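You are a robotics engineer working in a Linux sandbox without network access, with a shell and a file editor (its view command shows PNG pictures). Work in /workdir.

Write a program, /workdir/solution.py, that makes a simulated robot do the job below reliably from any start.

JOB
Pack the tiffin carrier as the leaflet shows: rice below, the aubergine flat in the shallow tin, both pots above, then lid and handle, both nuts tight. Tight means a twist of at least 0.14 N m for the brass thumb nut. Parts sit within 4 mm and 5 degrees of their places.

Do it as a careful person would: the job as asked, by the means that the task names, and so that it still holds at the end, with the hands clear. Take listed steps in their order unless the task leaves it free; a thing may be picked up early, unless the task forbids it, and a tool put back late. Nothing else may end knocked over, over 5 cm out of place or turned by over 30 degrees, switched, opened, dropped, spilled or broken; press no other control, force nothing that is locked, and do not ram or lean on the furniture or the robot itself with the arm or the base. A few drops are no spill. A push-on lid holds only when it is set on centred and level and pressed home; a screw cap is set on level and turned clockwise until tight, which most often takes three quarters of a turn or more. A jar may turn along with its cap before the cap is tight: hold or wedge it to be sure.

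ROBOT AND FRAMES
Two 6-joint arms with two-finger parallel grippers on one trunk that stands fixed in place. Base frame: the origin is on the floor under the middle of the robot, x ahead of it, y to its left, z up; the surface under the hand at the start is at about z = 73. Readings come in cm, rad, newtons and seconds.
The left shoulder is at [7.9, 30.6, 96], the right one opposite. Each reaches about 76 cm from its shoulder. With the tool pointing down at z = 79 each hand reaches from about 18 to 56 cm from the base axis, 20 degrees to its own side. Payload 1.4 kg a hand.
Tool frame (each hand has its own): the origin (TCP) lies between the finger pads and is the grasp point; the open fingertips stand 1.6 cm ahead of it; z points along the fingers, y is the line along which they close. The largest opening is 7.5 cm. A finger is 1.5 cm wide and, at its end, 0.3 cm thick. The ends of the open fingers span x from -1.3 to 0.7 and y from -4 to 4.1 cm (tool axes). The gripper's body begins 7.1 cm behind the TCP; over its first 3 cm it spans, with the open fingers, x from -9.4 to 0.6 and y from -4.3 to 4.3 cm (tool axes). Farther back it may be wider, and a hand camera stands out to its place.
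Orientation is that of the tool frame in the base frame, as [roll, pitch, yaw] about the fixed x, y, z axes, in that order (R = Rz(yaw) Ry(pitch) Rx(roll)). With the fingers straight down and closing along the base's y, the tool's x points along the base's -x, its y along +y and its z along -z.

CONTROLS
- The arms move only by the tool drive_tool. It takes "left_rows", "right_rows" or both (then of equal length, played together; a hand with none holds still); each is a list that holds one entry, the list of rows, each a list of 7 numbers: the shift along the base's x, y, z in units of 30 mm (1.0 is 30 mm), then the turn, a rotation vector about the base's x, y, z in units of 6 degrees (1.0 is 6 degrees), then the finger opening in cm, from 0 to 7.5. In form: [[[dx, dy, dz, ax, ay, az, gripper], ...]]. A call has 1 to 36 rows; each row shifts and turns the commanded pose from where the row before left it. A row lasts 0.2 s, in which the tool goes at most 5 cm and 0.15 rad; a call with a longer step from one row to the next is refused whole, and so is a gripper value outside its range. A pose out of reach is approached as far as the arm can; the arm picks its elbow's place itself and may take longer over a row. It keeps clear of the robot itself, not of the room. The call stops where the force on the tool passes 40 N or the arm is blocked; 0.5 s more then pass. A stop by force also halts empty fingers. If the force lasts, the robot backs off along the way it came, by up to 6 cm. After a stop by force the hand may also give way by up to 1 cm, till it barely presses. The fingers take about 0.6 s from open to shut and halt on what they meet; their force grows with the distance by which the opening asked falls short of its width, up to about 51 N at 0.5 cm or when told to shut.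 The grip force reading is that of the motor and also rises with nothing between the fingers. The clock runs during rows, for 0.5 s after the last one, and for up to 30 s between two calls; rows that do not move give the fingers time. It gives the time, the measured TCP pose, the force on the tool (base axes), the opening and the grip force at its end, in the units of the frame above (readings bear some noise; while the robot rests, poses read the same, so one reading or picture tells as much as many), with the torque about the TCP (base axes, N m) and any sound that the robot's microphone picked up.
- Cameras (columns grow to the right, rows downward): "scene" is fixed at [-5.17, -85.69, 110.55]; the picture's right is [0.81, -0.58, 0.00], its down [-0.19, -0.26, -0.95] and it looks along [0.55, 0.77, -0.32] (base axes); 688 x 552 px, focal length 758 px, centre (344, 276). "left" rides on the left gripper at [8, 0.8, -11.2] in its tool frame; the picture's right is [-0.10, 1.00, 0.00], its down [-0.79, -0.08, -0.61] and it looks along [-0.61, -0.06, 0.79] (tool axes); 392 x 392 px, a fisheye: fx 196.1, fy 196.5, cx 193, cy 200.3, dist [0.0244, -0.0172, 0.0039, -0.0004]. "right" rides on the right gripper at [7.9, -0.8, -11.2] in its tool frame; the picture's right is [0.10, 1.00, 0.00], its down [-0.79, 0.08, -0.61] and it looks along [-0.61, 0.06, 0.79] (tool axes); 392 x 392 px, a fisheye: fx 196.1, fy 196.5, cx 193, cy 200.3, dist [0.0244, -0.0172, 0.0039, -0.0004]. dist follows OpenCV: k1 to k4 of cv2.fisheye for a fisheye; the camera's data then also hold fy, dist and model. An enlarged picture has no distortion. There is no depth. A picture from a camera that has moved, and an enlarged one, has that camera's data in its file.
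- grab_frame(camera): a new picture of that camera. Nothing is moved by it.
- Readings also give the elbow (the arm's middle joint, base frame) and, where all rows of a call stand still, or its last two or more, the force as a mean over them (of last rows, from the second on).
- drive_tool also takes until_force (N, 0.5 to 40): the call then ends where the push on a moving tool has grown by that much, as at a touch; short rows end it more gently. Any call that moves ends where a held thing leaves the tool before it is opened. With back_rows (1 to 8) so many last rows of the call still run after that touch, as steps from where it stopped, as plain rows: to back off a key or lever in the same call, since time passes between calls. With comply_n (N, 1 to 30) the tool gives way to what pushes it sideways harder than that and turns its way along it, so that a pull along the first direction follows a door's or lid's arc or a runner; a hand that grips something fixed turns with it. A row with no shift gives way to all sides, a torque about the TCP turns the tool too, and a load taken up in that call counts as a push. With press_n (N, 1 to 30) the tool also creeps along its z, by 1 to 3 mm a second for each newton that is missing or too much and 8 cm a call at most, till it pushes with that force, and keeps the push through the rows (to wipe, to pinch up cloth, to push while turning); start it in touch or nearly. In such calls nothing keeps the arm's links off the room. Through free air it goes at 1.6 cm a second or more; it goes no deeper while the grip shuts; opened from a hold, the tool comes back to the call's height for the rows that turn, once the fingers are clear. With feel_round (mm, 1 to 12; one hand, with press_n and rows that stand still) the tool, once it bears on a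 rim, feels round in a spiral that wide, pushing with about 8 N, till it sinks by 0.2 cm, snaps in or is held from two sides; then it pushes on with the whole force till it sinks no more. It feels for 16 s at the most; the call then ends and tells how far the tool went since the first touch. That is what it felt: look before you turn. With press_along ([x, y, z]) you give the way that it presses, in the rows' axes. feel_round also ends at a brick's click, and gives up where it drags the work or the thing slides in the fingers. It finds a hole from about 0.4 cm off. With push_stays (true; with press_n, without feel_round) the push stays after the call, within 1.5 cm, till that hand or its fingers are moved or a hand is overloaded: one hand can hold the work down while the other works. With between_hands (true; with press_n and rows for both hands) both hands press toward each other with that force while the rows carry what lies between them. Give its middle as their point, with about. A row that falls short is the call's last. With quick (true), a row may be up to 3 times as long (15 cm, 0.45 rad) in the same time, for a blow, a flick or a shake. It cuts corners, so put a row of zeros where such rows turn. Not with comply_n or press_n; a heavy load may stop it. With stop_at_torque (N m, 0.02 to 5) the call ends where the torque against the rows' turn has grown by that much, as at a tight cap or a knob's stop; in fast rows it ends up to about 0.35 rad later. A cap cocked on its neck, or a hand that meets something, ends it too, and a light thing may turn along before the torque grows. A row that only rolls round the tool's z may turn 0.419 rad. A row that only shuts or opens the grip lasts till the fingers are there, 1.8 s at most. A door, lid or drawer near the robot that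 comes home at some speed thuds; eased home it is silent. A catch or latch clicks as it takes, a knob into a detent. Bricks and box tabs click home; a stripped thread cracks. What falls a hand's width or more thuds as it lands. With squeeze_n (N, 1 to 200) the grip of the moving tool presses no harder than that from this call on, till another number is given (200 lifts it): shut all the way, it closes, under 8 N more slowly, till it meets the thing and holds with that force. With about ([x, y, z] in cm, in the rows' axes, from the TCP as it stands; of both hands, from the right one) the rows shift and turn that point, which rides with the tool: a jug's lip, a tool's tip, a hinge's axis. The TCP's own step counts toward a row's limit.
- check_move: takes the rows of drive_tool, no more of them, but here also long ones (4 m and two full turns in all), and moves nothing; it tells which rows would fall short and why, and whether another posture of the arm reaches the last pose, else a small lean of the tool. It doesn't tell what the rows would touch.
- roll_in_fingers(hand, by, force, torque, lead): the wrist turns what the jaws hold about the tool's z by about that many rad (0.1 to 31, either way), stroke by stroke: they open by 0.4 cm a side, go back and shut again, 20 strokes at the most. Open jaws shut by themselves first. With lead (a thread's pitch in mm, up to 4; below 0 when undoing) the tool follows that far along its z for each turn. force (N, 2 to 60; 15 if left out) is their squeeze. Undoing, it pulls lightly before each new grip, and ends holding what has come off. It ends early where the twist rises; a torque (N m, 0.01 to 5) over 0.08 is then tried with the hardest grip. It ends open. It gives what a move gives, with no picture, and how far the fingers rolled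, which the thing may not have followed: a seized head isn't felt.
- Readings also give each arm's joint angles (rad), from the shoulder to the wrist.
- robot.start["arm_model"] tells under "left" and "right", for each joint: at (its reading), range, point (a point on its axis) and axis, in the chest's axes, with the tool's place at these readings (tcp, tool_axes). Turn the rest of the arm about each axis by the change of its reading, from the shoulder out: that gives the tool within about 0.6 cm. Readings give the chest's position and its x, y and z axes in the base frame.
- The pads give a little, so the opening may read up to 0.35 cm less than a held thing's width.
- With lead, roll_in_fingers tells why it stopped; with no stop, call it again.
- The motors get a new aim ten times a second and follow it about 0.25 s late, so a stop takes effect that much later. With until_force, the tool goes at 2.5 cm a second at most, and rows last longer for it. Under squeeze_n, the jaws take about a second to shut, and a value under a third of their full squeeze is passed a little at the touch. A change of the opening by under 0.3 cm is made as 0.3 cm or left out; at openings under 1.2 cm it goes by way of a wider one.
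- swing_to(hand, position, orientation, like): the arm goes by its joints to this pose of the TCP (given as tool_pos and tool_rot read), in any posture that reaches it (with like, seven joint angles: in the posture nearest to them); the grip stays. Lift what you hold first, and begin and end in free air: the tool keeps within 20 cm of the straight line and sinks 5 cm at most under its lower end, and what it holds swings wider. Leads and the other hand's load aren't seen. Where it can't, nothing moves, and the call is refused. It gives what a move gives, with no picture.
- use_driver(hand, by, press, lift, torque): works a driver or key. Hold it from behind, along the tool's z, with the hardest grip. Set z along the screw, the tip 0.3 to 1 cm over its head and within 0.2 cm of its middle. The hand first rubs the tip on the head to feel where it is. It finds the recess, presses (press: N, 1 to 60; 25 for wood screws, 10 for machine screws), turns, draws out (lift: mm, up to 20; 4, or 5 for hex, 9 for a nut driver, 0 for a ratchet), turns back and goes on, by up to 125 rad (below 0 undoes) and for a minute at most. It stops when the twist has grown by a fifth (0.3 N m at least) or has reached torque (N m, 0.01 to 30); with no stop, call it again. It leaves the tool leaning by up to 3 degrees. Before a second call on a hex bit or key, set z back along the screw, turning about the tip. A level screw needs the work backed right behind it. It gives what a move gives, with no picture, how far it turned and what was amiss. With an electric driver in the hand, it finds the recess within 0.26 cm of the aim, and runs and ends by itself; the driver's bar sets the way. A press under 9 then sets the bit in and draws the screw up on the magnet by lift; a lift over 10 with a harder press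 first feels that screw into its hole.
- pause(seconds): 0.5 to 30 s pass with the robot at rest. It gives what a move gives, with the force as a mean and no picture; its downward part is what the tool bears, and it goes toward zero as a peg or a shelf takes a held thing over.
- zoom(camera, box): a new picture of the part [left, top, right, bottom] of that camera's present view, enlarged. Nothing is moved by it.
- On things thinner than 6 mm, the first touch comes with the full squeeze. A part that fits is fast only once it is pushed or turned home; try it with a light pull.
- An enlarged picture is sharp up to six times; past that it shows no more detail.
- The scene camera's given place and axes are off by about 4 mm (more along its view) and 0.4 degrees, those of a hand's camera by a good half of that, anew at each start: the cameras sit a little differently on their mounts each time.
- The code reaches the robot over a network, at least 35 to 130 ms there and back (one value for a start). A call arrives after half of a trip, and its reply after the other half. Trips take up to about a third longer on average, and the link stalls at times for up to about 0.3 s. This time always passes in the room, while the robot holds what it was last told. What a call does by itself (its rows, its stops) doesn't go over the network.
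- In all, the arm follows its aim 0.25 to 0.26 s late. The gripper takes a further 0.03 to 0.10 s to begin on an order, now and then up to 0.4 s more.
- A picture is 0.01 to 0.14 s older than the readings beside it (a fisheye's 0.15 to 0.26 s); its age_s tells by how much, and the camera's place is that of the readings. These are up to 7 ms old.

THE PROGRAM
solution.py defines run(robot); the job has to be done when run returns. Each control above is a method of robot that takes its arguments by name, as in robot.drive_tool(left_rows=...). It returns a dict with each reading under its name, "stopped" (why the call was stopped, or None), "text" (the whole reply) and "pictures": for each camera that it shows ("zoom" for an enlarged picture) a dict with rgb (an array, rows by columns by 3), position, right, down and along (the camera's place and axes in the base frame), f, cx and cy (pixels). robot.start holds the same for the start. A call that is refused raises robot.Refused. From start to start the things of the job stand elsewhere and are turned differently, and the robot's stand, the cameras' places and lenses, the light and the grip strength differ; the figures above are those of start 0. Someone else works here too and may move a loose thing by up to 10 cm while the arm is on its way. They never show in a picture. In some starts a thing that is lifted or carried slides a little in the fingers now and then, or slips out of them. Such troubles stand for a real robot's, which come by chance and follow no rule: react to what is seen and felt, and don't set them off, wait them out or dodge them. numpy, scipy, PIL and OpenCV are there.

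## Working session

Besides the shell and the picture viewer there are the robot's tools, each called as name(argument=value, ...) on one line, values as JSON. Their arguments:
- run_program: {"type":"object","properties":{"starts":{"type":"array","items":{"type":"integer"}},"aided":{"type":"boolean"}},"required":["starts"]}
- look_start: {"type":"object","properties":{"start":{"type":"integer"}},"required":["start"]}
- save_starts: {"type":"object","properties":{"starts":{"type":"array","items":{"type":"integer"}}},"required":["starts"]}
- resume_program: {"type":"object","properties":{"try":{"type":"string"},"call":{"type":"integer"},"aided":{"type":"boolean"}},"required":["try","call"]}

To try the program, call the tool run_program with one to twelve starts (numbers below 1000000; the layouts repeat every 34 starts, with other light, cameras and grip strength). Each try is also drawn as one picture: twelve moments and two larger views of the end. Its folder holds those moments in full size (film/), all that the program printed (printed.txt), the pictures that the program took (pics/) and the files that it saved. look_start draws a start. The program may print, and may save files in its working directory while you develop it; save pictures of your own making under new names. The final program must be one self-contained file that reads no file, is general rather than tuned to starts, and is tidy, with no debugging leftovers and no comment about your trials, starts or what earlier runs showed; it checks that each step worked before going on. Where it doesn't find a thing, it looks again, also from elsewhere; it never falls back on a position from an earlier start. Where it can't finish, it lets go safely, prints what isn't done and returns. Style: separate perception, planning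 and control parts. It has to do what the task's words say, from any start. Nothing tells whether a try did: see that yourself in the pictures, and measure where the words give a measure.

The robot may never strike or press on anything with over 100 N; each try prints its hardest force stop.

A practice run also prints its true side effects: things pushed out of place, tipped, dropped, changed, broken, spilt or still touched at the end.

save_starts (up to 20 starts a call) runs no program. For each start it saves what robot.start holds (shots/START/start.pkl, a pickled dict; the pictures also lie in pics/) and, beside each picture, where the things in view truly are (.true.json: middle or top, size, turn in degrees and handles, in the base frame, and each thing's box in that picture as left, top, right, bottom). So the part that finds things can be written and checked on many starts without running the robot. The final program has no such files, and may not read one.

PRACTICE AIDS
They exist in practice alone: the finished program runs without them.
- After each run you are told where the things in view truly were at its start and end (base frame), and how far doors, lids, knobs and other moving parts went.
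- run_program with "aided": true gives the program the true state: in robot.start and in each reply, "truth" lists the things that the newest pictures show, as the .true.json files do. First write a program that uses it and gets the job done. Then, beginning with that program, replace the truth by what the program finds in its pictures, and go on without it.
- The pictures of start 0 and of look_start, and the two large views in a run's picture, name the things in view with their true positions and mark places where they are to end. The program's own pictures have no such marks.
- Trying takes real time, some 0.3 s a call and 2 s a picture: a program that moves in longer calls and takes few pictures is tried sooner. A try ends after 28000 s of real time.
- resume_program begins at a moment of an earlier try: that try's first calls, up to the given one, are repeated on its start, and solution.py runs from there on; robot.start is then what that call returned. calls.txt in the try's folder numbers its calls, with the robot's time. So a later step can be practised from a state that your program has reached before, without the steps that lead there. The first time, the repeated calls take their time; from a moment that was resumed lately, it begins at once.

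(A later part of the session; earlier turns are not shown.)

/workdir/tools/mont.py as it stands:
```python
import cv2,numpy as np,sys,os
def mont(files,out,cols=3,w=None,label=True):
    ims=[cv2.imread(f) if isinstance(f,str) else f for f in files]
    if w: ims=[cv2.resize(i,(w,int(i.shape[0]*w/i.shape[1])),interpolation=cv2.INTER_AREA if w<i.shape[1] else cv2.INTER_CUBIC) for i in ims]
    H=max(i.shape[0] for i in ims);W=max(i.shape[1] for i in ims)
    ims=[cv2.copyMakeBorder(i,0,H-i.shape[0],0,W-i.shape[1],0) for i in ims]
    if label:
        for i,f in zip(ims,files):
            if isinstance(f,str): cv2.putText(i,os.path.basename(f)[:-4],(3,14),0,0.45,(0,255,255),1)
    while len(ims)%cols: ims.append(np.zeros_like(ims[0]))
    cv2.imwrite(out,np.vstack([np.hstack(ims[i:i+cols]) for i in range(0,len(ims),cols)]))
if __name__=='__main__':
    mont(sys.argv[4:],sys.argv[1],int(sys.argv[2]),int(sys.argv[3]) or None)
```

View /workdir/pics/m.jpg

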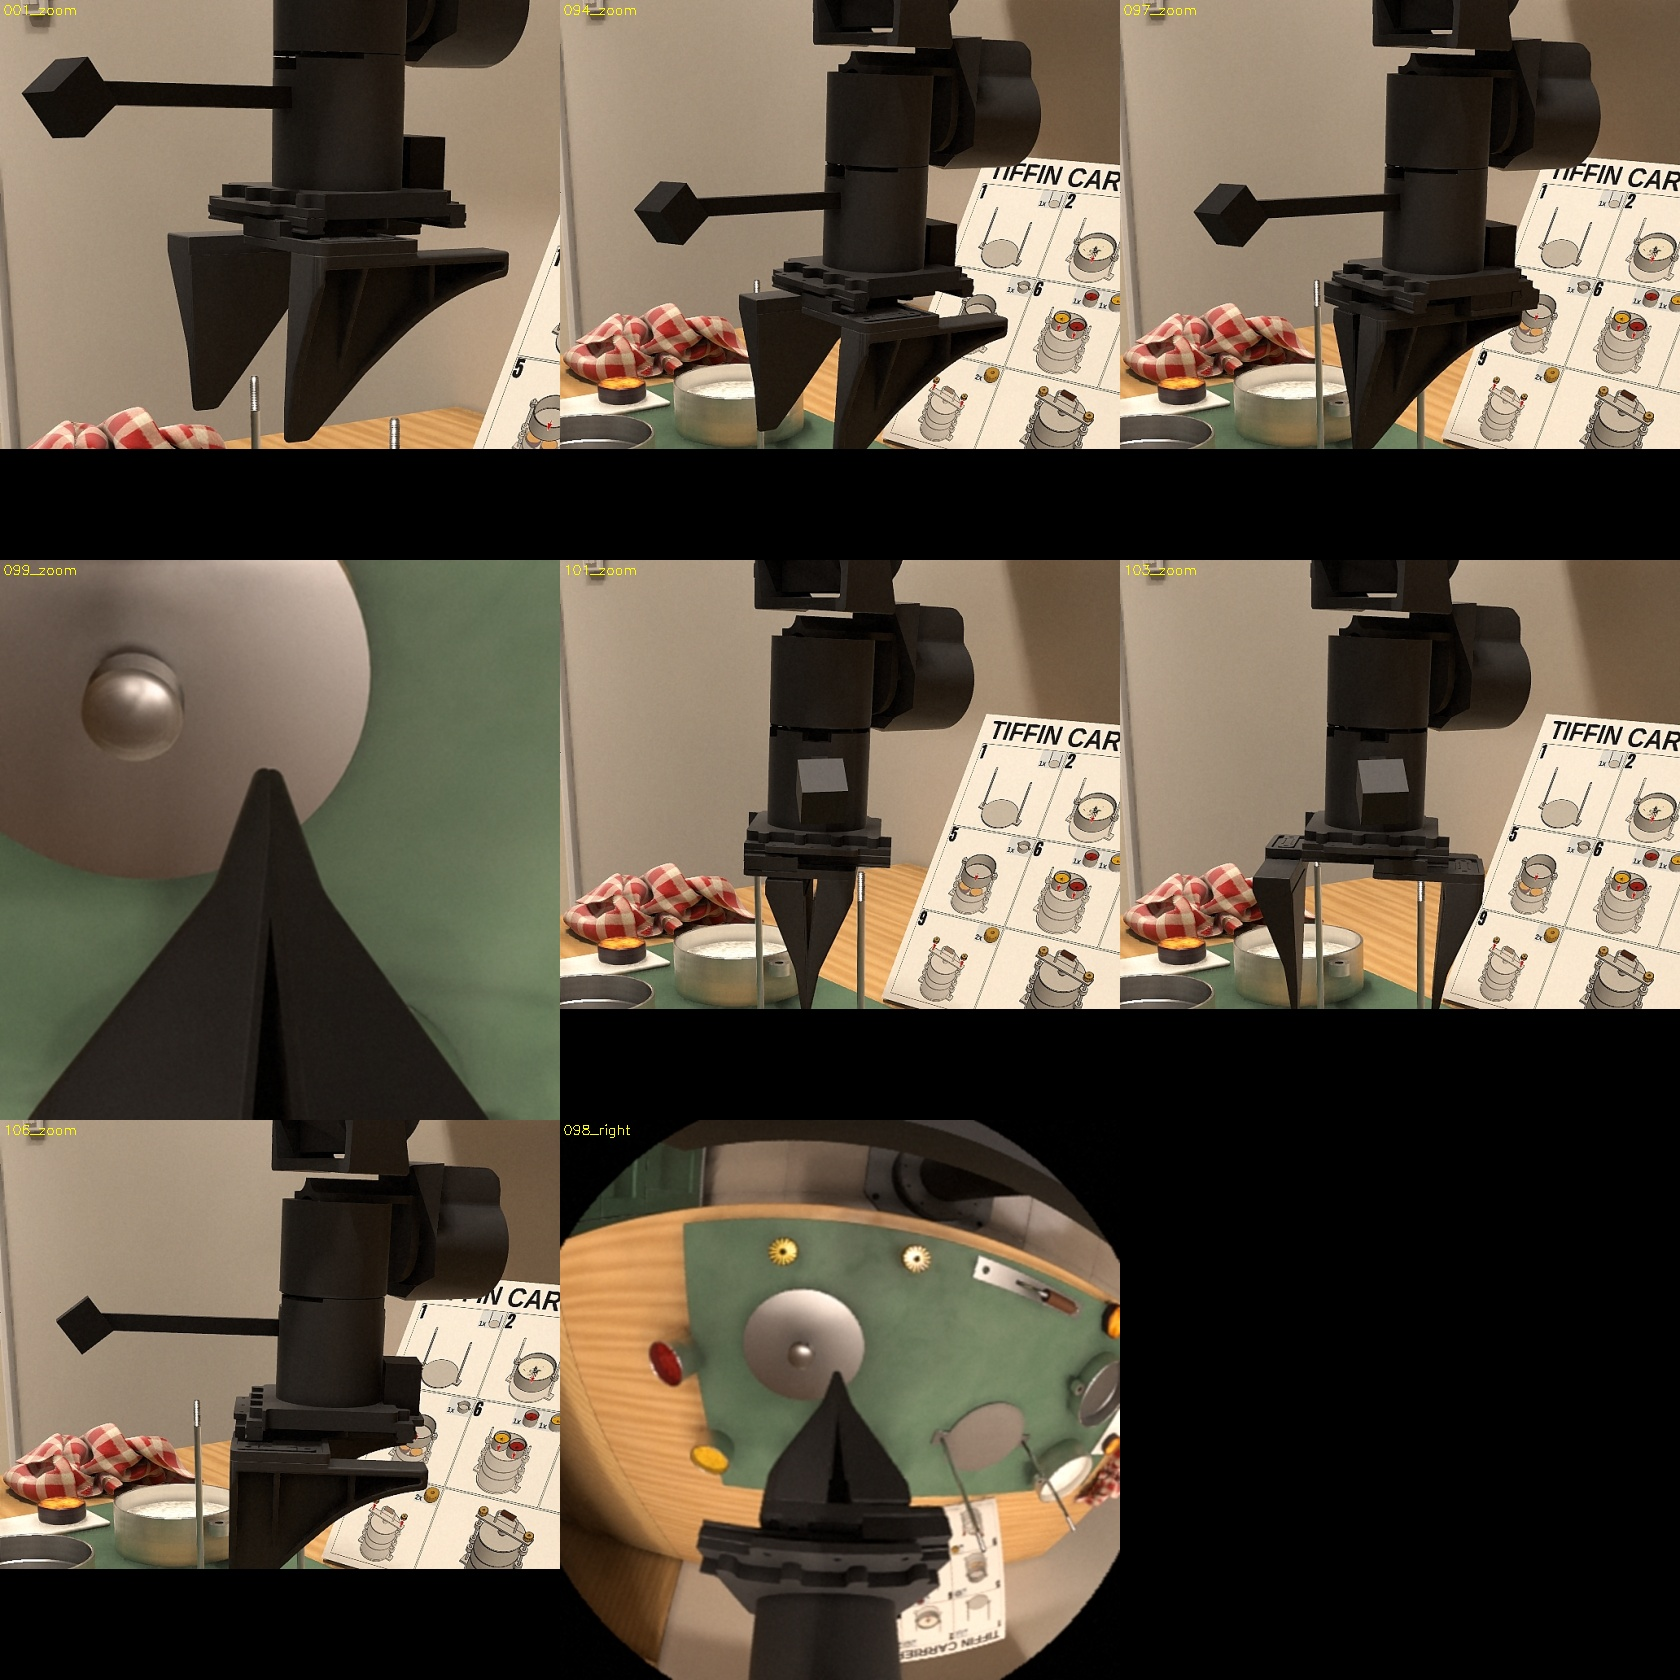

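```bash
cd /workdir
cat > solution.py <<'E'
import numpy as np, cv2, time, pickle
from scipy.spatial.transform import Rotation as Ro
def pose(r,s):
    T=np.eye(4);T[:3,:3]=Ro.from_euler('xyz',r[s+'_tool_rot']).as_matrix();T[:3,3]=r[s+'_tool_pos'];return T
DOWN=np.diag([-1.,1,-1])
def ok(T,s):
    sh=np.array([6,30 if s=='left' else -30,96.])
    W=T[:3,3]+T[:3,:3]@[-4.4,0,-16.6]-sh
    e=np.array([W[0],W[1],0]);e/=np.linalg.norm(e);n=np.cross([0,0,1],e)
    z=T[:3,2];u=z-n*(z@n);u/=np.linalg.norm(u)
    J=W-7.4*u-2*e
    a5=np.cross(n,u)
    q6=np.arctan2(np.cross(a5,T[:3,0])@z,a5@T[:3,0])
    return 20<np.linalg.norm(J)<49 and abs(q6)<1.9 and J[2]<17
def run(robot):
    st={'r':robot.start}; log=[]
    rng=np.random.default_rng(1)
    tr={t['name']:t for t in robot.start['truth']}
    fr=np.array(tr['tiffin frame']['centre'])
    def go(s,T):
        C=pose(st['r'],s);d=T[:3,3]-C[:3,3];w=Ro.from_matrix(T[:3,:3]@C[:3,:3].T).as_rotvec()
        n=int(max(np.linalg.norm(d)/3,np.linalg.norm(w)/0.14))+1
        row=list(d/n/3)+list(np.degrees(w)/n/6)+[0.0]
        st['r']=robot.drive_tool(**{s+'_rows':[[row]*n+[[0]*7]*2]})
        if st['r']['stopped']: print(st['r']['stopped'])
    def P(p,yaw=0,tx=0,ty=0):
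        T=np.eye(4);T[:3,3]=p;T[:3,:3]=Ro.from_rotvec([tx,ty,0]).as_matrix()@Ro.from_euler('z',yaw).as_matrix()@DOWN;return T
    for s,g in (('left',1),('right',-1)):
        T=pose(st['r'],s);T[2,3]=99;go(s,T);go(s,P([24,42*g,99]))
    for s,g in (('left',1),('right',-1)):
        last=np.array([24,42*g,99.]);ly=0
        for i in range(45):
            while True:
                low=i>=22
                p=np.array([rng.uniform(25,55),g*rng.uniform(-5,42),rng.uniform(84,95) if low else rng.uniform(96,101)])
                if i==21: p[1]=g*40
                yaw=rng.uniform(-2,2);t=rng.normal(0,0.18,2)*(i%2)
                T=P(p,yaw,*t)
                if low and g*(p[1]-fr[1])<22: continue
                if abs(yaw-ly)<1.8 and ok(T,s) and ok(P((p+last)/2,(yaw+ly)/2),s):break
            go(s,T);last=p;ly=yaw
            pic=robot.grab_frame(camera=s)['pictures'][s]
            r={k:v for k,v in st['r'].items() if k not in('pictures','text')}
            log.append((s,r,pic))
        T=pose(st['r'],s);T[2,3]=97;go(s,T);go(s,P([24,42*g,99]))
    pickle.dump((robot.start,log),open('log.pkl','wb'))
E
```

```text
(no output)
```

run_program(starts=[0,4,16,25], aided=true)

```text
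start 0: the simulator could not run this start; take another

start 4: the simulator could not run this start; take another

start 16: the simulator could not run this start; take another

start 25: the simulator could not run this start; take another
```

```bash
cd /workdir; ls runs; ls -la runs/*/log.pkl
```

```text
003_start0
004_start0
005_start0
005_start16
005_start25
005_start4ls: cannot access 'runs/*/log.pkl': No such file or directory
```

```bash
cd /workdir && ls -la runs/005_start0 runs/005_start0/pics | head -20
python3 - <<'E'
import re
s=open('solution.py').read()
exec(s)
T=np.eye(4);T[:3,:3]=DOWN;T[:3,3]=[30,30,97]
print('feasible with old test:',ok(T,'left'))
s=s.replace(' and J[2]<17','').replace('            while True:','            for _ in range(2000):')
s=s.replace("def run(robot):\n","def run(robot):\n    import threading,os\n    w=threading.Timer(600,lambda:os._exit(3));w.daemon=True;w.start()\n")
s=s.replace('range(45)','range(30)').replace('i>=22','i>=16').replace('i==21','i==15')
open('solution.py','w').write(s)
exec(s)
import pickle,json
class Mock:
    def __init__(s):
        s.start=pickle.load(open('shots/0/start.pkl','rb'));s.start['truth']=json.load(open('shots/0/pics/000_scene.true.json'))['things'];s.r=dict(s.start);s.n=0;s.mx=0
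    def drive_tool(s,**k):
        for side in('left','right'):
            if side+'_rows' in k:
                T=pose(s.r,side);rows=k[side+'_rows'][0];s.n+=len(rows);s.mx=max(s.mx,len(rows))
                for r in rows:T[:3,3]+=np.array(r[:3])*3;T[:3,:3]=Ro.from_rotvec(np.radians(r[3:6])*6).as_matrix()@T[:3,:3]
                s.r=dict(s.r);s.r[side+'_tool_pos']=T[:3,3];s.r[side+'_tool_rot']=Ro.from_matrix(T[:3,:3]).as_euler('xyz')
        return s.r
    def grab_frame(s,camera):return s.start
import os;os.chdir('/tmp');os.symlink('/workdir/shots','/tmp/shots') if not os.path.exists('/tmp/shots') else 0
m=Mock();run(m);print('dry run ok',m.n*0.2,m.mx)
E
```

```text
runs/005_start0:
total 20
drwxr-xr-x 4 agent agent 4096 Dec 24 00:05 .
drwxr-xr-x 8 agent agent 4096 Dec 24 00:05 ..
drwxr-xr-x 2 agent agent 4096 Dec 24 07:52 .link
drwxr-xr-x 2 agent agent 4096 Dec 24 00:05 pics
-rw-r--r-- 1 agent agent    0 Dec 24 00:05 printed.txt
-rw-r--r-- 1 agent agent 2300 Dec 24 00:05 solution.py

runs/005_start0/pics:
total 1032
drwxr-xr-x 2 agent agent   4096 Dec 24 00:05 .
drwxr-xr-x 4 agent agent   4096 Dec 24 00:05 ..
-rw-r--r-- 1 agent agent    273 Jan  1  1970 000_left.json
-rw-r--r-- 1 agent agent 195283 Jan  1  1970 000_left.png
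-rw-r--r-- 1 agent agent    273 Jan  1  1970 000_right.json
-rw-r--r-- 1 agent agent 212499 Jan  1  1970 000_right.png
-rw-r--r-- 1 agent agent    195 Jan  1  1970 000_scene.json
-rw-r--r-- 1 agent agent 626391 Jan  1  1970 000_scene.png
feasible with old test: False
dry run ok 132.6 15
```

run_program(starts=[0,4,16,25], aided=true)

```text
start 0: the program ran to its end; ended at 183 s after 128 calls; force stops 0; side effects: none; picture: runs/006_start0/film.png
truly, at the start (base frame, cm): tiffin frame middle [46.3, -7.0, 82.8], turned -90.0 degrees; rice tin middle [51.8, 13.5, 76.6], turned -90.0 degrees; shallow tin middle [34.8, 11.5, 75.7], turned -90.0 degrees; deep tin middle [51.8, -27.0, 76.6], turned -90.0 degrees; golden aubergine round middle [37.3, 30.4, 75.6], turned 106.0 degrees; golden aubergine round middle [23.9, 7.7, 75.0], turned -149.0 degrees; golden aubergine round middle [45.9, 27.2, 75.6], turned 110.0 degrees; dal pot middle [50.5, -45.2, 75.9], turned -111.0 degrees; chutney pot middle [36.7, -47.8, 75.4], turned -48.0 degrees; tiffin lid middle [35.2, -33.3, 75.5], turned 0.0 degrees; handle bar middle [24.6, -8.5, 76.7], turned 87.0 degrees; brass thumb nut middle [24.7, -23.7, 75.0], turned 75.0 degrees; brass thumb nut middle [25.4, -35.5, 75.0], turned 18.0 degrees; long platter middle [37.8, 27.2, 74.5], turned -90.0 degrees; green styling board middle [41.3, -7.0, 73.6], turned -90.0 degrees; red towel middle [57.1, 42.8, 75.5], its own corners [[66.4, 35.6, 73.1], [55.7, 44.8, 73.1], [52.1, 36.2, 73.1], [65.2, 47.2, 73.1]], 21% lying open
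truly, at the end (base frame, cm): tiffin frame middle [46.3, -7.0, 82.8], turned -90.0 degrees; rice tin middle [51.8, 13.5, 76.6], turned -90.0 degrees; shallow tin middle [34.8, 11.5, 75.7], turned -90.0 degrees; deep tin middle [51.8, -27.0, 76.6], turned -90.0 degrees; golden aubergine round middle [37.3, 30.4, 75.6], turned 106.0 degrees; golden aubergine round middle [23.9, 7.7, 75.0], turned -149.0 degrees; golden aubergine round middle [45.9, 27.2, 75.6], turned 110.0 degrees; dal pot middle [50.5, -45.2, 75.9], turned -111.0 degrees; chutney pot middle [36.7, -47.8, 75.4], turned -48.0 degrees; tiffin lid middle [35.2, -33.3, 75.5], turned 0.0 degrees; handle bar middle [24.6, -8.5, 76.7], turned 87.0 degrees; brass thumb nut middle [24.7, -23.7, 75.0], turned 75.0 degrees; brass thumb nut middle [25.4, -35.5, 75.0], turned 18.0 degrees; long platter middle [37.8, 27.2, 74.5], turned -90.0 degrees; red towel middle [57.1, 42.8, 75.5], its own corners [[66.4, 35.6, 73.1], [55.7, 44.8, 73.1], [52.1, 36.2, 73.1], [65.2, 47.2, 73.1]], 21% lying open

start 4: the program ran to its end; ended at 162 s after 128 calls; force stops 0; side effects: none; picture: runs/006_start4/film.png
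truly, at the start (base frame, cm): tiffin frame middle [51.2, 2.2, 82.8], turned -91.0 degrees; rice tin middle [56.9, 22.6, 76.6], turned -91.0 degrees; shallow tin middle [39.8, 20.8, 75.7], turned -91.0 degrees; deep tin middle [56.5, -17.9, 76.6], turned -91.0 degrees; golden aubergine round middle [28.7, 28.6, 75.0], turned -101.0 degrees; golden aubergine round middle [43.0, 36.4, 75.6], turned 9.0 degrees; golden aubergine round middle [51.0, 36.4, 75.6], turned 109.0 degrees; dal pot middle [63.3, -36.6, 75.9], turned 163.0 degrees; chutney pot middle [40.7, -28.4, 75.9], turned -39.0 degrees; tiffin lid middle [39.0, -15.2, 75.5], turned -91.0 degrees; handle bar middle [35.7, 2.3, 76.7], turned -91.0 degrees; brass thumb nut middle [29.6, -17.5, 75.0], turned -155.0 degrees; brass thumb nut middle [30.3, -34.5, 75.0], turned -6.0 degrees; long platter middle [43.0, 36.5, 74.5], turned -91.0 degrees; green styling board middle [46.2, 2.2, 73.6], turned -91.0 degrees; red towel middle [62.1, 52.8, 75.5], its own corners [[71.4, 45.6, 73.1], [60.7, 54.8, 73.1], [57.1, 46.2, 73.1], [70.1, 57.3, 73.1]], 21% lying open
truly, at the end (base frame, cm): tiffin frame middle [51.2, 2.2, 82.8], turned -91.0 degrees; rice tin middle [56.9, 22.6, 76.6], turned -91.0 degrees; shallow tin middle [39.8, 20.8, 75.7], turned -91.0 degrees; deep tin middle [56.5, -17.9, 76.6], turned -91.0 degrees; golden aubergine round middle [28.7, 28.6, 75.0], turned -101.0 degrees; golden aubergine round middle [43.0, 36.4, 75.6], turned 9.0 degrees; golden aubergine round middle [51.0, 36.4, 75.6], turned 109.0 degrees; dal pot middle [63.3, -36.6, 75.9], turned 163.0 degrees; chutney pot middle [40.7, -28.4, 75.9], turned -39.0 degrees; tiffin lid middle [39.0, -15.2, 75.5], turned -91.0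 degrees; handle bar middle [35.7, 2.3, 76.7], turned -91.0 degrees; brass thumb nut middle [29.6, -17.5, 75.0], turned -155.0 degrees; brass thumb nut middle [30.3, -34.5, 75.0], turned -6.0 degrees; long platter middle [43.0, 36.5, 74.5], turned -91.0 degrees

start 16: the program ran to its end; ended at 169 s after 128 calls; force stops 0; side effects: none; picture: runs/006_start16/film.png
truly, at the start (base frame, cm): tiffin frame middle [52.4, -2.4, 82.8], turned 94.0 degrees; rice tin middle [51.8, 18.5, 76.6], turned -90.0 degrees; shallow tin middle [34.8, 16.5, 75.7], turned -90.0 degrees; deep tin middle [51.8, -22.0, 76.6], turned -90.0 degrees; golden aubergine round middle [28.7, 38.1, 74.8], turned -126.0 degrees; golden aubergine round middle [29.1, 29.5, 75.6], turned 59.0 degrees; golden aubergine round middle [51.7, 30.6, 75.4], turned 92.0 degrees; dal pot middle [55.7, -35.8, 75.9], turned 103.0 degrees; chutney pot middle [43.7, -39.8, 75.9], turned 157.0 degrees; tiffin lid middle [34.3, -19.5, 75.5], turned -90.0 degrees; handle bar middle [26.1, -2.9, 76.7], turned 86.0 degrees; brass thumb nut middle [25.5, -34.3, 75.0], turned -95.0 degrees; brass thumb nut middle [35.9, -38.4, 75.0], turned 106.0 degrees; green styling board middle [41.3, -2.0, 73.6], turned -90.0 degrees; long platter middle [37.8, 32.2, 74.5], turned -90.0 degrees
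truly, at the end (base frame, cm): tiffin frame middle [52.4, -2.4, 82.8], turned 94.0 degrees; rice tin middle [51.8, 18.5, 76.6], turned -90.0 degrees; shallow tin middle [34.8, 16.5, 75.7], turned -90.0 degrees; deep tin middle [51.8, -22.0, 76.6], turned -90.0 degrees; golden aubergine round middle [28.7, 38.1, 74.8], turned -126.0 degrees; golden aubergine round middle [29.1, 29.5, 75.6], turned 59.0 degrees; golden aubergine round middle [51.7, 30.6, 75.4], turned 92.0 degrees; chutney pot middle [43.7, -39.8, 75.9], turned 157.0 degrees; tiffin lid middle [34.3, -19.5, 75.5], turned -90.0 degrees; handle bar middle [26.1, -2.9, 76.7], turned 86.0 degrees; brass thumb nut middle [25.5, -34.3, 75.0], turned -95.0 degrees; brass thumb nut middle [35.9, -38.4, 75.0], turned 106.0 degrees; long platter middle [37.8, 32.2, 74.5], turned -90.0 degrees; red towel middle [57.1, 47.8, 75.5], its own corners [[66.4, 40.6, 73.1], [55.7, 49.8, 73.1], [52.1, 41.2, 73.1], [65.2, 52.2, 73.1]], 21% lying open

start 25: the program ran to its end; ended at 180 s after 128 calls; force stops 0; side effects: none; picture: runs/006_start25/film.png
truly, at the start (base frame, cm): tiffin frame middle [46.3, -7.0, 82.8], turned -90.0 degrees; rice tin middle [51.8, 13.5, 76.6], turned -90.0 degrees; shallow tin middle [34.8, 11.5, 75.7], turned -90.0 degrees; deep tin middle [51.8, -27.0, 76.6], turned -90.0 degrees; golden aubergine round middle [26.2, 30.3, 75.6], turned -138.0 degrees; golden aubergine round middle [36.3, 34.2, 74.5], turned -157.0 degrees; golden aubergine round middle [51.6, 26.5, 75.4], turned 4.0 degrees; dal pot middle [57.3, -41.3, 75.9], turned -40.0 degrees; chutney pot middle [28.8, -44.1, 75.9], turned 107.0 degrees; tiffin lid middle [34.3, -24.5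, 75.5], turned -90.0 degrees; handle bar middle [30.8, -7.0, 76.7], turned -90.0 degrees; brass thumb nut middle [43.7, -43.9, 75.0], turned -11.0 degrees; brass thumb nut middle [24.6, -27.9, 75.0], turned -151.0 degrees; green styling board middle [41.3, -7.0, 73.6], turned -90.0 degrees; long platter middle [37.8, 27.2, 74.5], turned -90.0 degrees
truly, at the end (base frame, cm): tiffin frame middle [46.3, -7.0, 82.8], turned -90.0 degrees; rice tin middle [51.8, 13.5, 76.6], turned -90.0 degrees; shallow tin middle [34.8, 11.5, 75.7], turned -90.0 degrees; deep tin middle [51.8, -27.0, 76.6], turned -90.0 degrees; golden aubergine round middle [26.2, 30.3, 75.6], turned -138.0 degrees; golden aubergine round middle [36.3, 34.2, 74.5], turned -157.0 degrees; golden aubergine round middle [51.6, 26.5, 75.4], turned 4.0 degrees; dal pot middle [57.3, -41.3, 75.9], turned -40.0 degrees; chutney pot middle [28.8, -44.1, 75.9], turned 107.0 degrees; tiffin lid middle [34.3, -24.5, 75.5], turned -90.0 degrees; handle bar middle [30.8, -7.0, 76.7], turned -90.0 degrees; brass thumb nut middle [43.7, -43.9, 75.0], turned -11.0 degrees; brass thumb nut middle [24.6, -27.9, 75.0], turned -151.0 degrees; long platter middle [37.8, 27.2, 74.5], turned -90.0 degrees; red towel middle [57.1, 42.8, 75.5], its own corners [[66.4, 35.6, 73.1], [55.7, 44.8, 73.1], [52.1, 36.2, 73.1], [65.2, 47.2, 73.1]], 21% lying open
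```

```bash
cd /workdir; ls -la runs/*/log.pkl
```

```text
-rw-r--r-- 1 agent agent 29972407 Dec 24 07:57 runs/006_start0/log.pkl
-rw-r--r-- 1 agent agent 29975130 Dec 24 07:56 runs/006_start16/log.pkl
-rw-r--r-- 1 agent agent 29975160 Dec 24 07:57 runs/006_start25/log.pkl
-rw-r--r-- 1 agent agent 29963368 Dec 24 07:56 runs/006_start4/log.pkl
```

```bash
cd /workdir && cat > tools/cal0.py <<'E'
import pickle,numpy as np,cv2,sys
sys.path.insert(0,'tools')
from mont import mont
from scipy.spatial.transform import Rotation as Ro
def pose(r,s):
    T=np.eye(4);T[:3,:3]=Ro.from_euler('xyz',r[s+'_tool_rot']).as_matrix();T[:3,3]=r[s+'_tool_pos'];return T
def campose(p):
    T=np.eye(4);T[:3,:3]=Ro.from_matrix(np.c_[p['right'],p['down'],p['along']]).as_matrix();T[:3,3]=p['position'];return T
def proj(p,C,X):
    c=(X-C[:3,3])@C[:3,:3]
    if 'dist' not in p: return c[:,:2]/c[:,2:]*p['f']+[p['cx'],p['cy']]
    r=np.hypot(c[:,0],c[:,1])+1e-9;t=np.arctan2(r,c[:,2]);k=p['dist'];t2=np.minimum(t,1.6)**2
    d=t*(1+t2*(k[0]+t2*(k[1]+t2*(k[2]+t2*k[3]))))/r
    return np.c_[c[:,0]*d*p['f']+p['cx'],c[:,1]*d*p['fy']+p['cy']]
def model(truth):
    P=[];Tn=[]
    def circ(c,r,n):
        a=np.linspace(0,2*np.pi,n,endpoint=False);P.append(np.c_[c[0]+r*np.cos(a),c[1]+r*np.sin(a),c[2]+0*a]);Tn.append(np.c_[-np.sin(a),np.cos(a),0*a])
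    def seg(a,b,n):
        a=np.array(a);b=np.array(b);P.append(a+np.linspace(.03,.97,n)[:,None]*(b-a));Tn.append(np.tile((b-a)/np.linalg.norm(b-a),(n,1)))
    for t in truth:
        n=t['name'];c=t['centre']
        if 'yaw' not in t: continue
        R=Ro.from_euler('z',t['yaw'],degrees=True).as_matrix();top=t['foot_top_z'][1];o=np.array([c[0],c[1],0])
        if n.endswith('tin'):circ([c[0],c[1],top],6.15,50)
        if n.endswith('lid'):circ([c[0],c[1],74.9],6.33,50)
        if n.endswith('pot') and not t['tilt']:circ([c[0],c[1],top],2.7,20)
        if n.endswith('frame'):
            circ([c[0],c[1],74.55],6.6,40)
        if 'platter' in n or 'board' in n or n.endswith('bar'):
            if n.endswith('bar'):top=74.45
            a,b=t['size'][0]/2,t['size'][1]/2
            K=[o+R@[x*a,y*b,top] for x,y in((1,1),(1,-1),(-1,-1),(-1,1))]
            for i in range(4):seg(K[i],K[(i+1)%4],int(np.linalg.norm(K[i]-K[(i+1)%4])*(0.4 if 'board' in n else 1))+2)
    return np.vstack(P),np.vstack(Tn)
if __name__=='__main__':
    st,log=pickle.load(open('runs/006_start0/log.pkl','rb'))
    X,_=model(st['truth']);ims=[]
    for s,r,p in log[2::5]:
        im=cv2.cvtColor(p['rgb'],cv2.COLOR_RGB2BGR)
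        for u in proj(p,campose(p),X):cv2.circle(im,(int(round(u[0])),int(round(u[1]))),0,(255,0,255),-1)
        ims.append(im)
    mont(ims,'pics/m.png',4)
    for s,r,p in log[::15]:
        M=np.linalg.inv(pose(r,s))@campose(p);print(s,M[:3,3].round(2),Ro.from_matrix(M[:3,:3]).as_rotvec().round(4))
E
python3 tools/cal0.py
```

```text
left [  7.99   0.78 -11.14] [-0.4944 -0.5485  1.6017]
left [  7.99   0.76 -11.13] [-0.4951 -0.552   1.6027]
right [  7.91  -0.76 -11.16] [-0.5322 -0.4864  1.4151]
right [  7.98  -0.83 -11.21] [-0.536  -0.4822  1.4185]
```

View /workdir/pics/m.png

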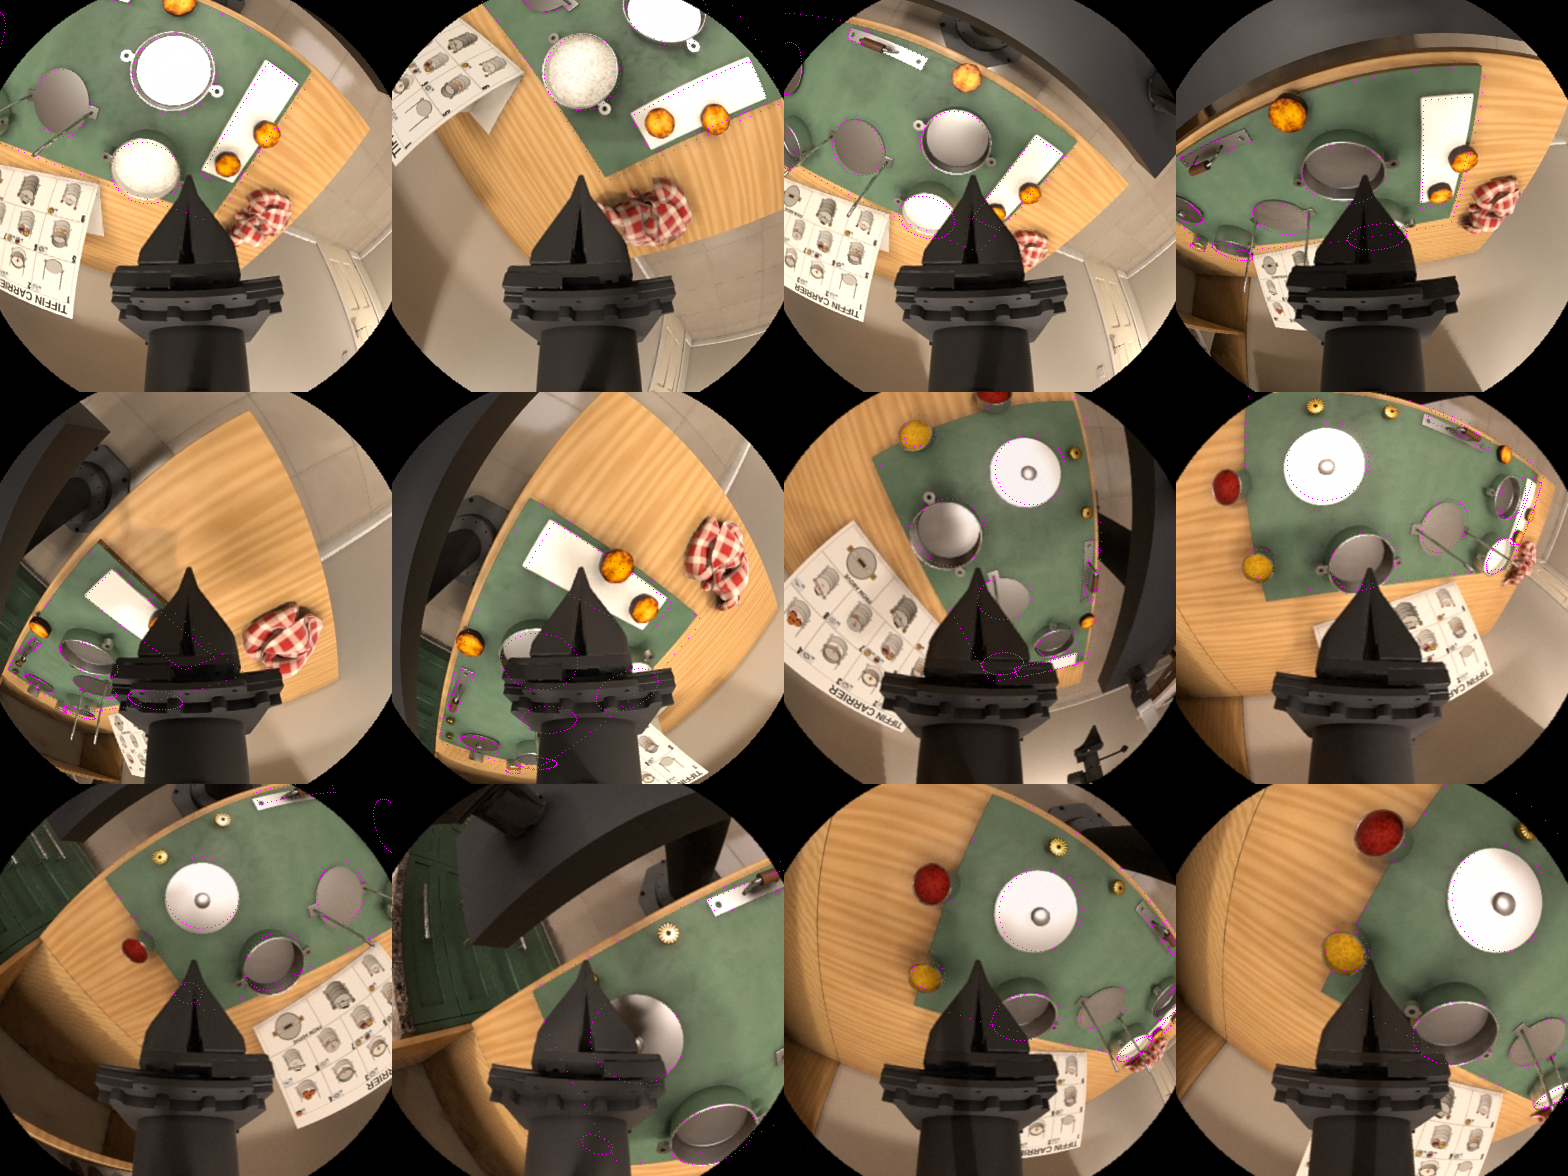

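```bash
cd /workdir && cat > tools/cal1.py <<'E'
import sys;sys.path.insert(0,'tools')
from cal0 import *
def ex(v):
    T=np.eye(4);T[:3,:3]=Ro.from_rotvec(v[3:]).as_matrix();T[:3,3]=v[:3];return T
def fit(p,X,Tn,mask):
    C=campose(p);im=cv2.GaussianBlur(np.sqrt(p['rgb'].astype(np.float32))*16,(0,0),0.7)
    for rg in (14,14,10,10,7,5,4,3,2,2,2):
        u=proj(p,C,X);c=(X-C[:3,3])@C[:3,:3]
        ok=(c[:,2]>0.35*np.linalg.norm(c,axis=1))&(u.min(1)>3)&(u.max(1)<388)
        ok[ok]=mask[u[ok,1].astype(int),u[ok,0].astype(int)]
        x=X[ok];u=u[ok];t=proj(p,C,x+Tn[ok]*.01)-u;t/=np.linalg.norm(t,axis=1)[:,None];n=np.c_[-t[:,1],t[:,0]]
        s=np.arange(-rg-1,rg+1.01,.25);g=u[:,None]+s[None,:,None]*n[:,None]-OFF
        pr=cv2.remap(im,g[...,0].astype('f'),g[...,1].astype('f'),cv2.INTER_CUBIC)
        G=np.linalg.norm(pr[:,4:]-pr[:,:-4],axis=2);s=s[2:-2]
        pk=(G[:,1:-1]>=G[:,2:])&(G[:,1:-1]>=G[:,:-2]);s=s[1:-1];G=G[:,1:-1]*pk
        k=(np.minimum(G,25)*np.exp(-.5*(s/rg)**2)).argmax(1);d=s[k];w0=G[np.arange(len(k)),k]>6
        J=np.stack([((proj(p,C@ex(e*1e-4),x)-u)*n).sum(1)/1e-4 for e in np.eye(6)],1);v=np.zeros(6)
        for it in range(8):
            w=w0/(1+((d-J@v)/(rg/5))**2);H=J.T@(J*w[:,None])+np.diag([1,1,1,300,300,300.]);v=np.linalg.solve(H,J.T@(w*d))
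        C=C@ex(v)
    return C,(w0&(abs(d-J@v)<.7)).mean(),np.sqrt(np.diag(np.linalg.inv(H)))*.5
OFF=0.5
out={}
for sn in (0,4,16,25):
    st,log=pickle.load(open(f'runs/006_start{sn}/log.pkl','rb'))
    X,Tn=model(st['truth'])
    for side in('left','right'):
        L=[l for l in log if l[0]==side]
        m=np.percentile([l[2]['rgb'].max(2) for l in L],80,axis=0)>75;m=cv2.erode(m.astype('u1'),np.ones((9,9)))>0
        rows=[]
        for s,r,p in L:
            C,q,sd=fit(p,X,Tn,m);T=pose(r,s);Tt=C@np.linalg.inv(campose(p))@T
            rows.append((r,campose(p),C,q,sd))
            if sn==0 and len(rows)%2:print(s[0],np.round(r[s+'_joint angles'],1)[[0,1,3,4,5,6]],'q%.2f'%q,'sd%.2f'%sd[:3].max(),'dp',(Tt-T)[:3,3].round(2),'w',np.degrees(Ro.from_matrix(Tt[:3,:3]@T[:3,:3].T).as_rotvec()).round(1))
        out[sn,side]=(st['arm_model'][side],st['chest position'],rows)
pickle.dump(out,open('cal1.pkl','wb'))
E
timeout 300 python3 tools/cal1.py
cat > tools/cal2.py <<'E'
import sys;sys.path.insert(0,'tools')
from cal0 import *
np.set_printoptions(suppress=True,linewidth=200)
D=pickle.load(open('cal1.pkl','rb'))
def chain(m,ch,q):
    T=np.eye(4);A=[];P=[]
    for i in (0,1,3,4,5,6):
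        a=np.array(m['axis'][i]);p=np.array(m['point'][i])+ch
        A.append(T[:3,:3]@a);P.append(T[:3,:3]@p+T[:3,3])
        M=np.eye(4);M[:3,:3]=Ro.from_rotvec(a*(q[i]-m['at'][i])).as_matrix();M[:3,3]=p-M[:3,:3]@p;T=T@M
    return np.array(A),np.array(P)
for key,(m,ch,rows) in D.items():
    s=key[1];AA=[];bb=[];prev=None
    for r,C0,C,q,sd in rows:
        qq=np.array(r[s+'_joint angles']);dq=np.sign(qq-prev)[[0,1,3,4,5,6]] if prev is not None else np.zeros(6);prev=qq
        if q<.6 or sd[:3].max()>.06: continue
        T=pose(r,s);Tt=C@np.linalg.inv(C0)@T;p=T[:3,3];R=T[:3,:3]
        A,P=chain(m,ch,qq)
        J=np.r_[np.cross(A,p-P).T,A.T*15]
        com=p+R@[-4,0,-10]
        tq=np.array([A[i]@np.cross(com-P[i],[0,0,-1]) for i in range(6)])
        Jm=np.zeros((6,6));Jm[:3,:3]=R;Jm[3:,3:]=R*15;Jm[:3,3:]=np.cross(R.T,p-C0[:3,3]).T
        AA.append(np.c_[J*.0175,Jm*[.1,.1,.1,.002,.002,.002],J*tq*.0175/30,J*np.tanh(tq*2)*.005,J*dq*.005]);bb.append(np.r_[(Tt-T)[:3,3],Ro.from_matrix(Tt[:3,:3]@R.T).as_rotvec()*15])
    A=np.vstack(AA);b=np.concatenate(bb);sc=np.array([1,1,1,3.82,3.82,3.82])
    print(key,len(bb),'raw rms',(np.sqrt((b.reshape(-1,6)**2).mean(0))*sc).round(2))
    for n in (12,18,24,30):
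        a=A[:,:n];x=np.linalg.solve(a.T@a+np.eye(n)*.05**2,a.T@b);e=(b-a@x).reshape(-1,6)
        print('  ',n,(np.sqrt((e**2).mean(0))*sc).round(2),x.round(1) if n==30 else '')
E
timeout 100 python3 tools/cal2.py
```

```text
l [-0.4  0.3  1.5  1.3  1.6  1.4] q0.95 sd0.23 dp [-0.39  0.05  0.53] w [ 0.5 -1.3 -0.7]
l [0.3 0.5 1.3 1.4 1.6 0.8] q0.76 sd0.07 dp [-0.54  0.16  0.28] w [ 0.5 -2.1 -0.6]
l [-0.4 -0.1  1.8  1.4  1.6  1.1] q0.87 sd0.15 dp [-0.26  0.42  0.46] w [-0.1 -1.2 -0.8]
l [0.1 0.3 1.5 1.3 1.6 0.8] q0.76 sd0.07 dp [-0.56  0.05  0.36] w [ 0.9 -2.1 -0.3]
l [-0.1 -0.1  1.9  1.3  1.6 -0.5] q0.72 sd0.08 dp [-0.02  0.28  0.33] w [ 0.3 -1.8 -0.2]
l [-0.1  0.6  1.   1.5  1.6  0.1] q0.79 sd0.08 dp [0.11 0.48 0.56] w [ 0.2 -0.9 -0.7]
l [0.5 0.1 1.7 1.3 1.6 1.1] q0.69 sd0.09 dp [-0.38 -0.2   0.29] w [ 0.4 -1.6 -1. ]
l [ 0.7  0.5  1.1  1.5  1.5 -0.6] q0.75 sd0.08 dp [ 0.47 -0.1   0.29] w [-0.4 -1.3  0.2]
l [ 0.3  0.8  1.2  1.2  1.5 -0.2] q0.71 sd0.03 dp [-0.18  0.13  0.34] w [ 0.2 -2.  -0.7]
l [-0.1  0.5  1.5  1.1  1.6  0.4] q0.75 sd0.06 dp [-0.2   0.28  0.51] w [ 0.3 -1.2 -0.5]
l [-0.4 -0.2  2.2  1.1  1.6  1.3] q0.84 sd0.16 dp [-0.22  0.12  0.62] w [ 0.  -1.2 -0.4]
l [-0.3  0.2  2.2  0.7  1.6 -0.9] q0.74 sd0.08 dp [-0.1   0.63  0.83] w [ 0.6 -1.5 -0.1]
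l [-0.1  0.7  1.1  1.3  1.6 -1.4] q0.71 sd0.18 dp [-0.29  0.41  0.89] w [ 0.2 -2.4  0. ]
l [-0.   0.9  1.   1.2  1.6 -1.4] q0.71 sd0.07 dp [0.28 0.41 0.85] w [ 0.4 -1.8 -0.5]
l [-0.3  0.8  1.   1.4  1.6  0.5] q0.80 sd0.20 dp [-0.07  0.17  0.62] w [ 0.9 -0.6 -0.6]
r [ 0.8  0.1  1.7  1.3  1.6 -0.8] q0.69 sd0.08 dp [ 0.31 -0.75  0.06] w [-2.4  1.9 -0.2]
r [ 0.1  0.6  1.   1.5  1.6 -1. ] q0.65 sd0.08 dp [-0.36 -0.27  0.24] w [-0.2  1.3  0.2]
r [0.3 0.5 1.2 1.4 1.6 0.5] q0.72 sd0.06 dp [ 0.03 -0.26  0.03] w [-0.7  2.4 -0.2]
r [-0.1  0.6  1.1  1.4  1.6 -0.4] q0.60 sd0.06 dp [ 0.13 -0.08  0.08] w [ 0.4  2.5 -0.2]
r [ 0.6  0.   1.7  1.4  1.6 -1. ] q0.71 sd0.09 dp [ 0.04 -0.58 -0.02] w [-1.8  2.  -0. ]
r [ 0.2  0.4  1.3  1.4  1.6 -1.3] q0.71 sd0.08 dp [-0.17 -0.16 -0.18] w [-1.   1.9  0. ]
r [-0.2  0.3  1.5  1.4  1.6  0.4] q0.77 sd0.10 dp [-0.59  0.56  0.13] w [0.1 1.  0.1]
r [-0.3  0.4  1.3  1.4  1.6  1.4] q0.85 sd0.09 dp [0.01 0.57 0.1 ] w [0.7 1.9 0.1]
r [-0.3  0.6  1.4  1.1  1.6  1.5] q0.86 sd0.05 dp [ 0.11  0.43 -0.15] w [ 0.7  1.9 -0.1]
r [-0.3  0.2  2.   1.   1.6  1.1] q0.79 sd0.06 dp [0.   0.32 0.05] w [ 1.8  2.  -0. ]
r [-0.1  0.9  0.9  1.2  1.6  1. ] q0.75 sd0.04 dp [ 0.01  0.3  -0.01] w [0.5 2.  0.2]
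r [-0.3  0.4  1.6  1.1  1.6 -0.6] q0.59 sd0.05 dp [-0.07  0.09 -0.19] w [ 1.2  1.9 -0.3]
r [-0.2  0.7  1.3  1.1  1.6  0.2] q0.75 sd0.05 dp [-0.47  0.4   0.3 ] w [ 0.1  0.8 -0.2]
r [-0.2  0.8  1.1  1.2  1.6 -0.5] q0.64 sd0.04 dp [-0.32  0.26  0.32] w [0.4 1.  0.2]
r [-0.1  0.7  1.2  1.3  1.6 -0.4] q0.57 sd0.05 dp [-0.11 -0.2  -0.12] w [ 0.4  2.2 -0.2]
(0, 'left') 7 raw rms [0.21 0.16 0.4  0.5  1.77 0.62]
   12 [0.12 0.08 0.16 0.24 0.28 0.15] 
   18 [0.09 0.06 0.16 0.21 0.31 0.16] 
   24 [0.1  0.06 0.15 0.2  0.29 0.15] 
   30 [0.1  0.07 0.08 0.18 0.32 0.09] [ 0.5 -2.6  0.4 -1.2  0.9 -0.1  1.3  1.4 -1.5 -0.8 -2.1 -0.3  0.   1.4  1.   1.1  0.2  0.   0.  -0.8  0.1  0.6  0.1  0.1  0.1 -0.9  0.   0.1 -0.4 -0.5]
(0, 'right') 12 raw rms [0.26 0.35 0.3  1.01 1.75 0.24]
   12 [0.27 0.27 0.26 0.53 0.63 0.24] 
   18 [0.24 0.25 0.18 0.37 0.6  0.24] 
   24 [0.22 0.25 0.18 0.43 0.63 0.24] 
   30 [0.21 0.24 0.18 0.41 0.65 0.25] [ 0.   3.6 -2.8  1.8 -0.2  0.   1.1  0.8 -2.9  0.5 -0.4 -0.3  0.  -1.8  1.9  0.  -1.5  0.   0.   1.  -0.8  0.6 -1.4  0.4 -0.1  0.2  0.3 -0.3  0.4 -0.5]
(4, 'left') 3 raw rms [0.13 0.21 0.7  1.89 0.7  3.23]
   12 [0.04 0.03 0.19 0.28 0.22 0.27] 
   18 [0.04 0.05 0.08 0.21 0.33 0.27] 
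   24 [0.04 0.03 0.07 0.16 0.33 0.26] 
   30 [0.03 0.03 0.06 0.18 0.15 0.16] [-0.9 -2.1 -0.5  0.7 -1.9 -4.   1.4  0.1 -1.4  0.5 -0.5  0.5  0.   1.7 -0.2  0.3  0.  -0.   0.  -0.6 -0.2  1.6  0.2 -0.2 -0.3 -0.6 -0.3 -1.3 -0.5 -0.6]
(4, 'right') 5 raw rms [0.66 0.37 0.39 1.52 0.96 1.38]
   12 [0.2  0.2  0.03 0.49 0.71 0.41] 
   18 [0.19 0.2  0.04 0.51 0.72 0.41] 
   24 [0.19 0.18 0.03 0.55 0.78 0.37] 
   30 [0.16 0.19 0.03 0.53 0.85 0.25] [ 0.4 -0.5  1.  -1.4  1.3  1.8  4.5  1.  -6.3  0.3 -1.1 -0.1  0.  -0.2  1.   0.   0.4  0.1  0.  -0.2  0.3  1.   0.4  1.5  0.1  0.2  0.6  0.2 -0.5 -0.8]
(16, 'left') 8 raw rms [0.13 0.13 0.39 1.76 1.66 2.72]
   12 [0.14 0.08 0.08 0.3  0.37 0.17] 
   18 [0.13 0.08 0.05 0.27 0.33 0.17] 
   24 [0.13 0.08 0.05 0.22 0.33 0.17] 
   30 [0.09 0.07 0.06 0.23 0.35 0.12] [-0.5  1.3 -1.6  3.2 -1.7 -3.2  0.1 -1.5  1.1  1.4  0.2  0.7  0.  -0.1 -1.2  0.1 -0.2 -0.   0.   0.4 -0.5  0.6  0.6 -0.7 -0.1  0.1  0.5 -0.2 -0.3 -0.4]
(16, 'right') 11 raw rms [0.22 0.19 0.16 0.81 0.79 0.62]
   12 [0.16 0.12 0.09 0.26 0.68 0.3 ] 
   18 [0.16 0.11 0.09 0.27 0.66 0.3 ] 
   24 [0.16 0.11 0.09 0.28 0.68 0.3 ] 
   30 [0.14 0.1  0.09 0.29 0.7  0.23] [ 0.1  0.7  0.6 -0.4  0.6  0.7 -1.4  0.6 -5.2  1.4  0.8 -0.   0.  -0.4 -0.3 -1.2  0.  -0.   0.   0.2  0.2  0.4  0.2 -0.2 -0.1  0.1  0.1 -0.2 -0.3 -1. ]
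(25, 'left') 5 raw rms [0.28 0.51 0.5  1.99 1.4  2.57]
   12 [0.16 0.2  0.21 0.32 0.51 0.18] 
   18 [0.11 0.18 0.08 0.24 0.53 0.18] 
   24 [0.09 0.16 0.09 0.33 0.54 0.2 ] 
   30 [0.09 0.1  0.07 0.41 0.51 0.17] [ 0.5  2.4 -2.7  3.4  1.6 -2.   3.7  1.6 -0.1  1.8 -0.4 -0.1  0.  -0.8 -0.  -0.1 -0.1 -0.   0.   0.7 -0.8  0.3 -1.6 -0.   0.1 -1.2  0.1  0.2 -1.1 -0.5]
(25, 'right') 16 raw rms [0.25 0.36 0.39 0.99 3.39 0.67]
   12 [0.25 0.3  0.17 0.4  0.56 0.28] 
   18 [0.21 0.3  0.14 0.44 0.59 0.28] 
   24 [0.21 0.3  0.14 0.46 0.57 0.28] 
   30 [0.21 0.29 0.12 0.46 0.58 0.31] [-0.7 -2.8  4.  -4.5 -0.9 -0.1  1.9  1.5 -5.4 -0.  -3.8 -0.4  0.   0.4 -0.3  3.1  3.6 -0.   0.  -0.8  1.2 -0.4  0.4 -0.1  0.4 -0.1 -0.5 -0.3 -0.5 -0.4]
```

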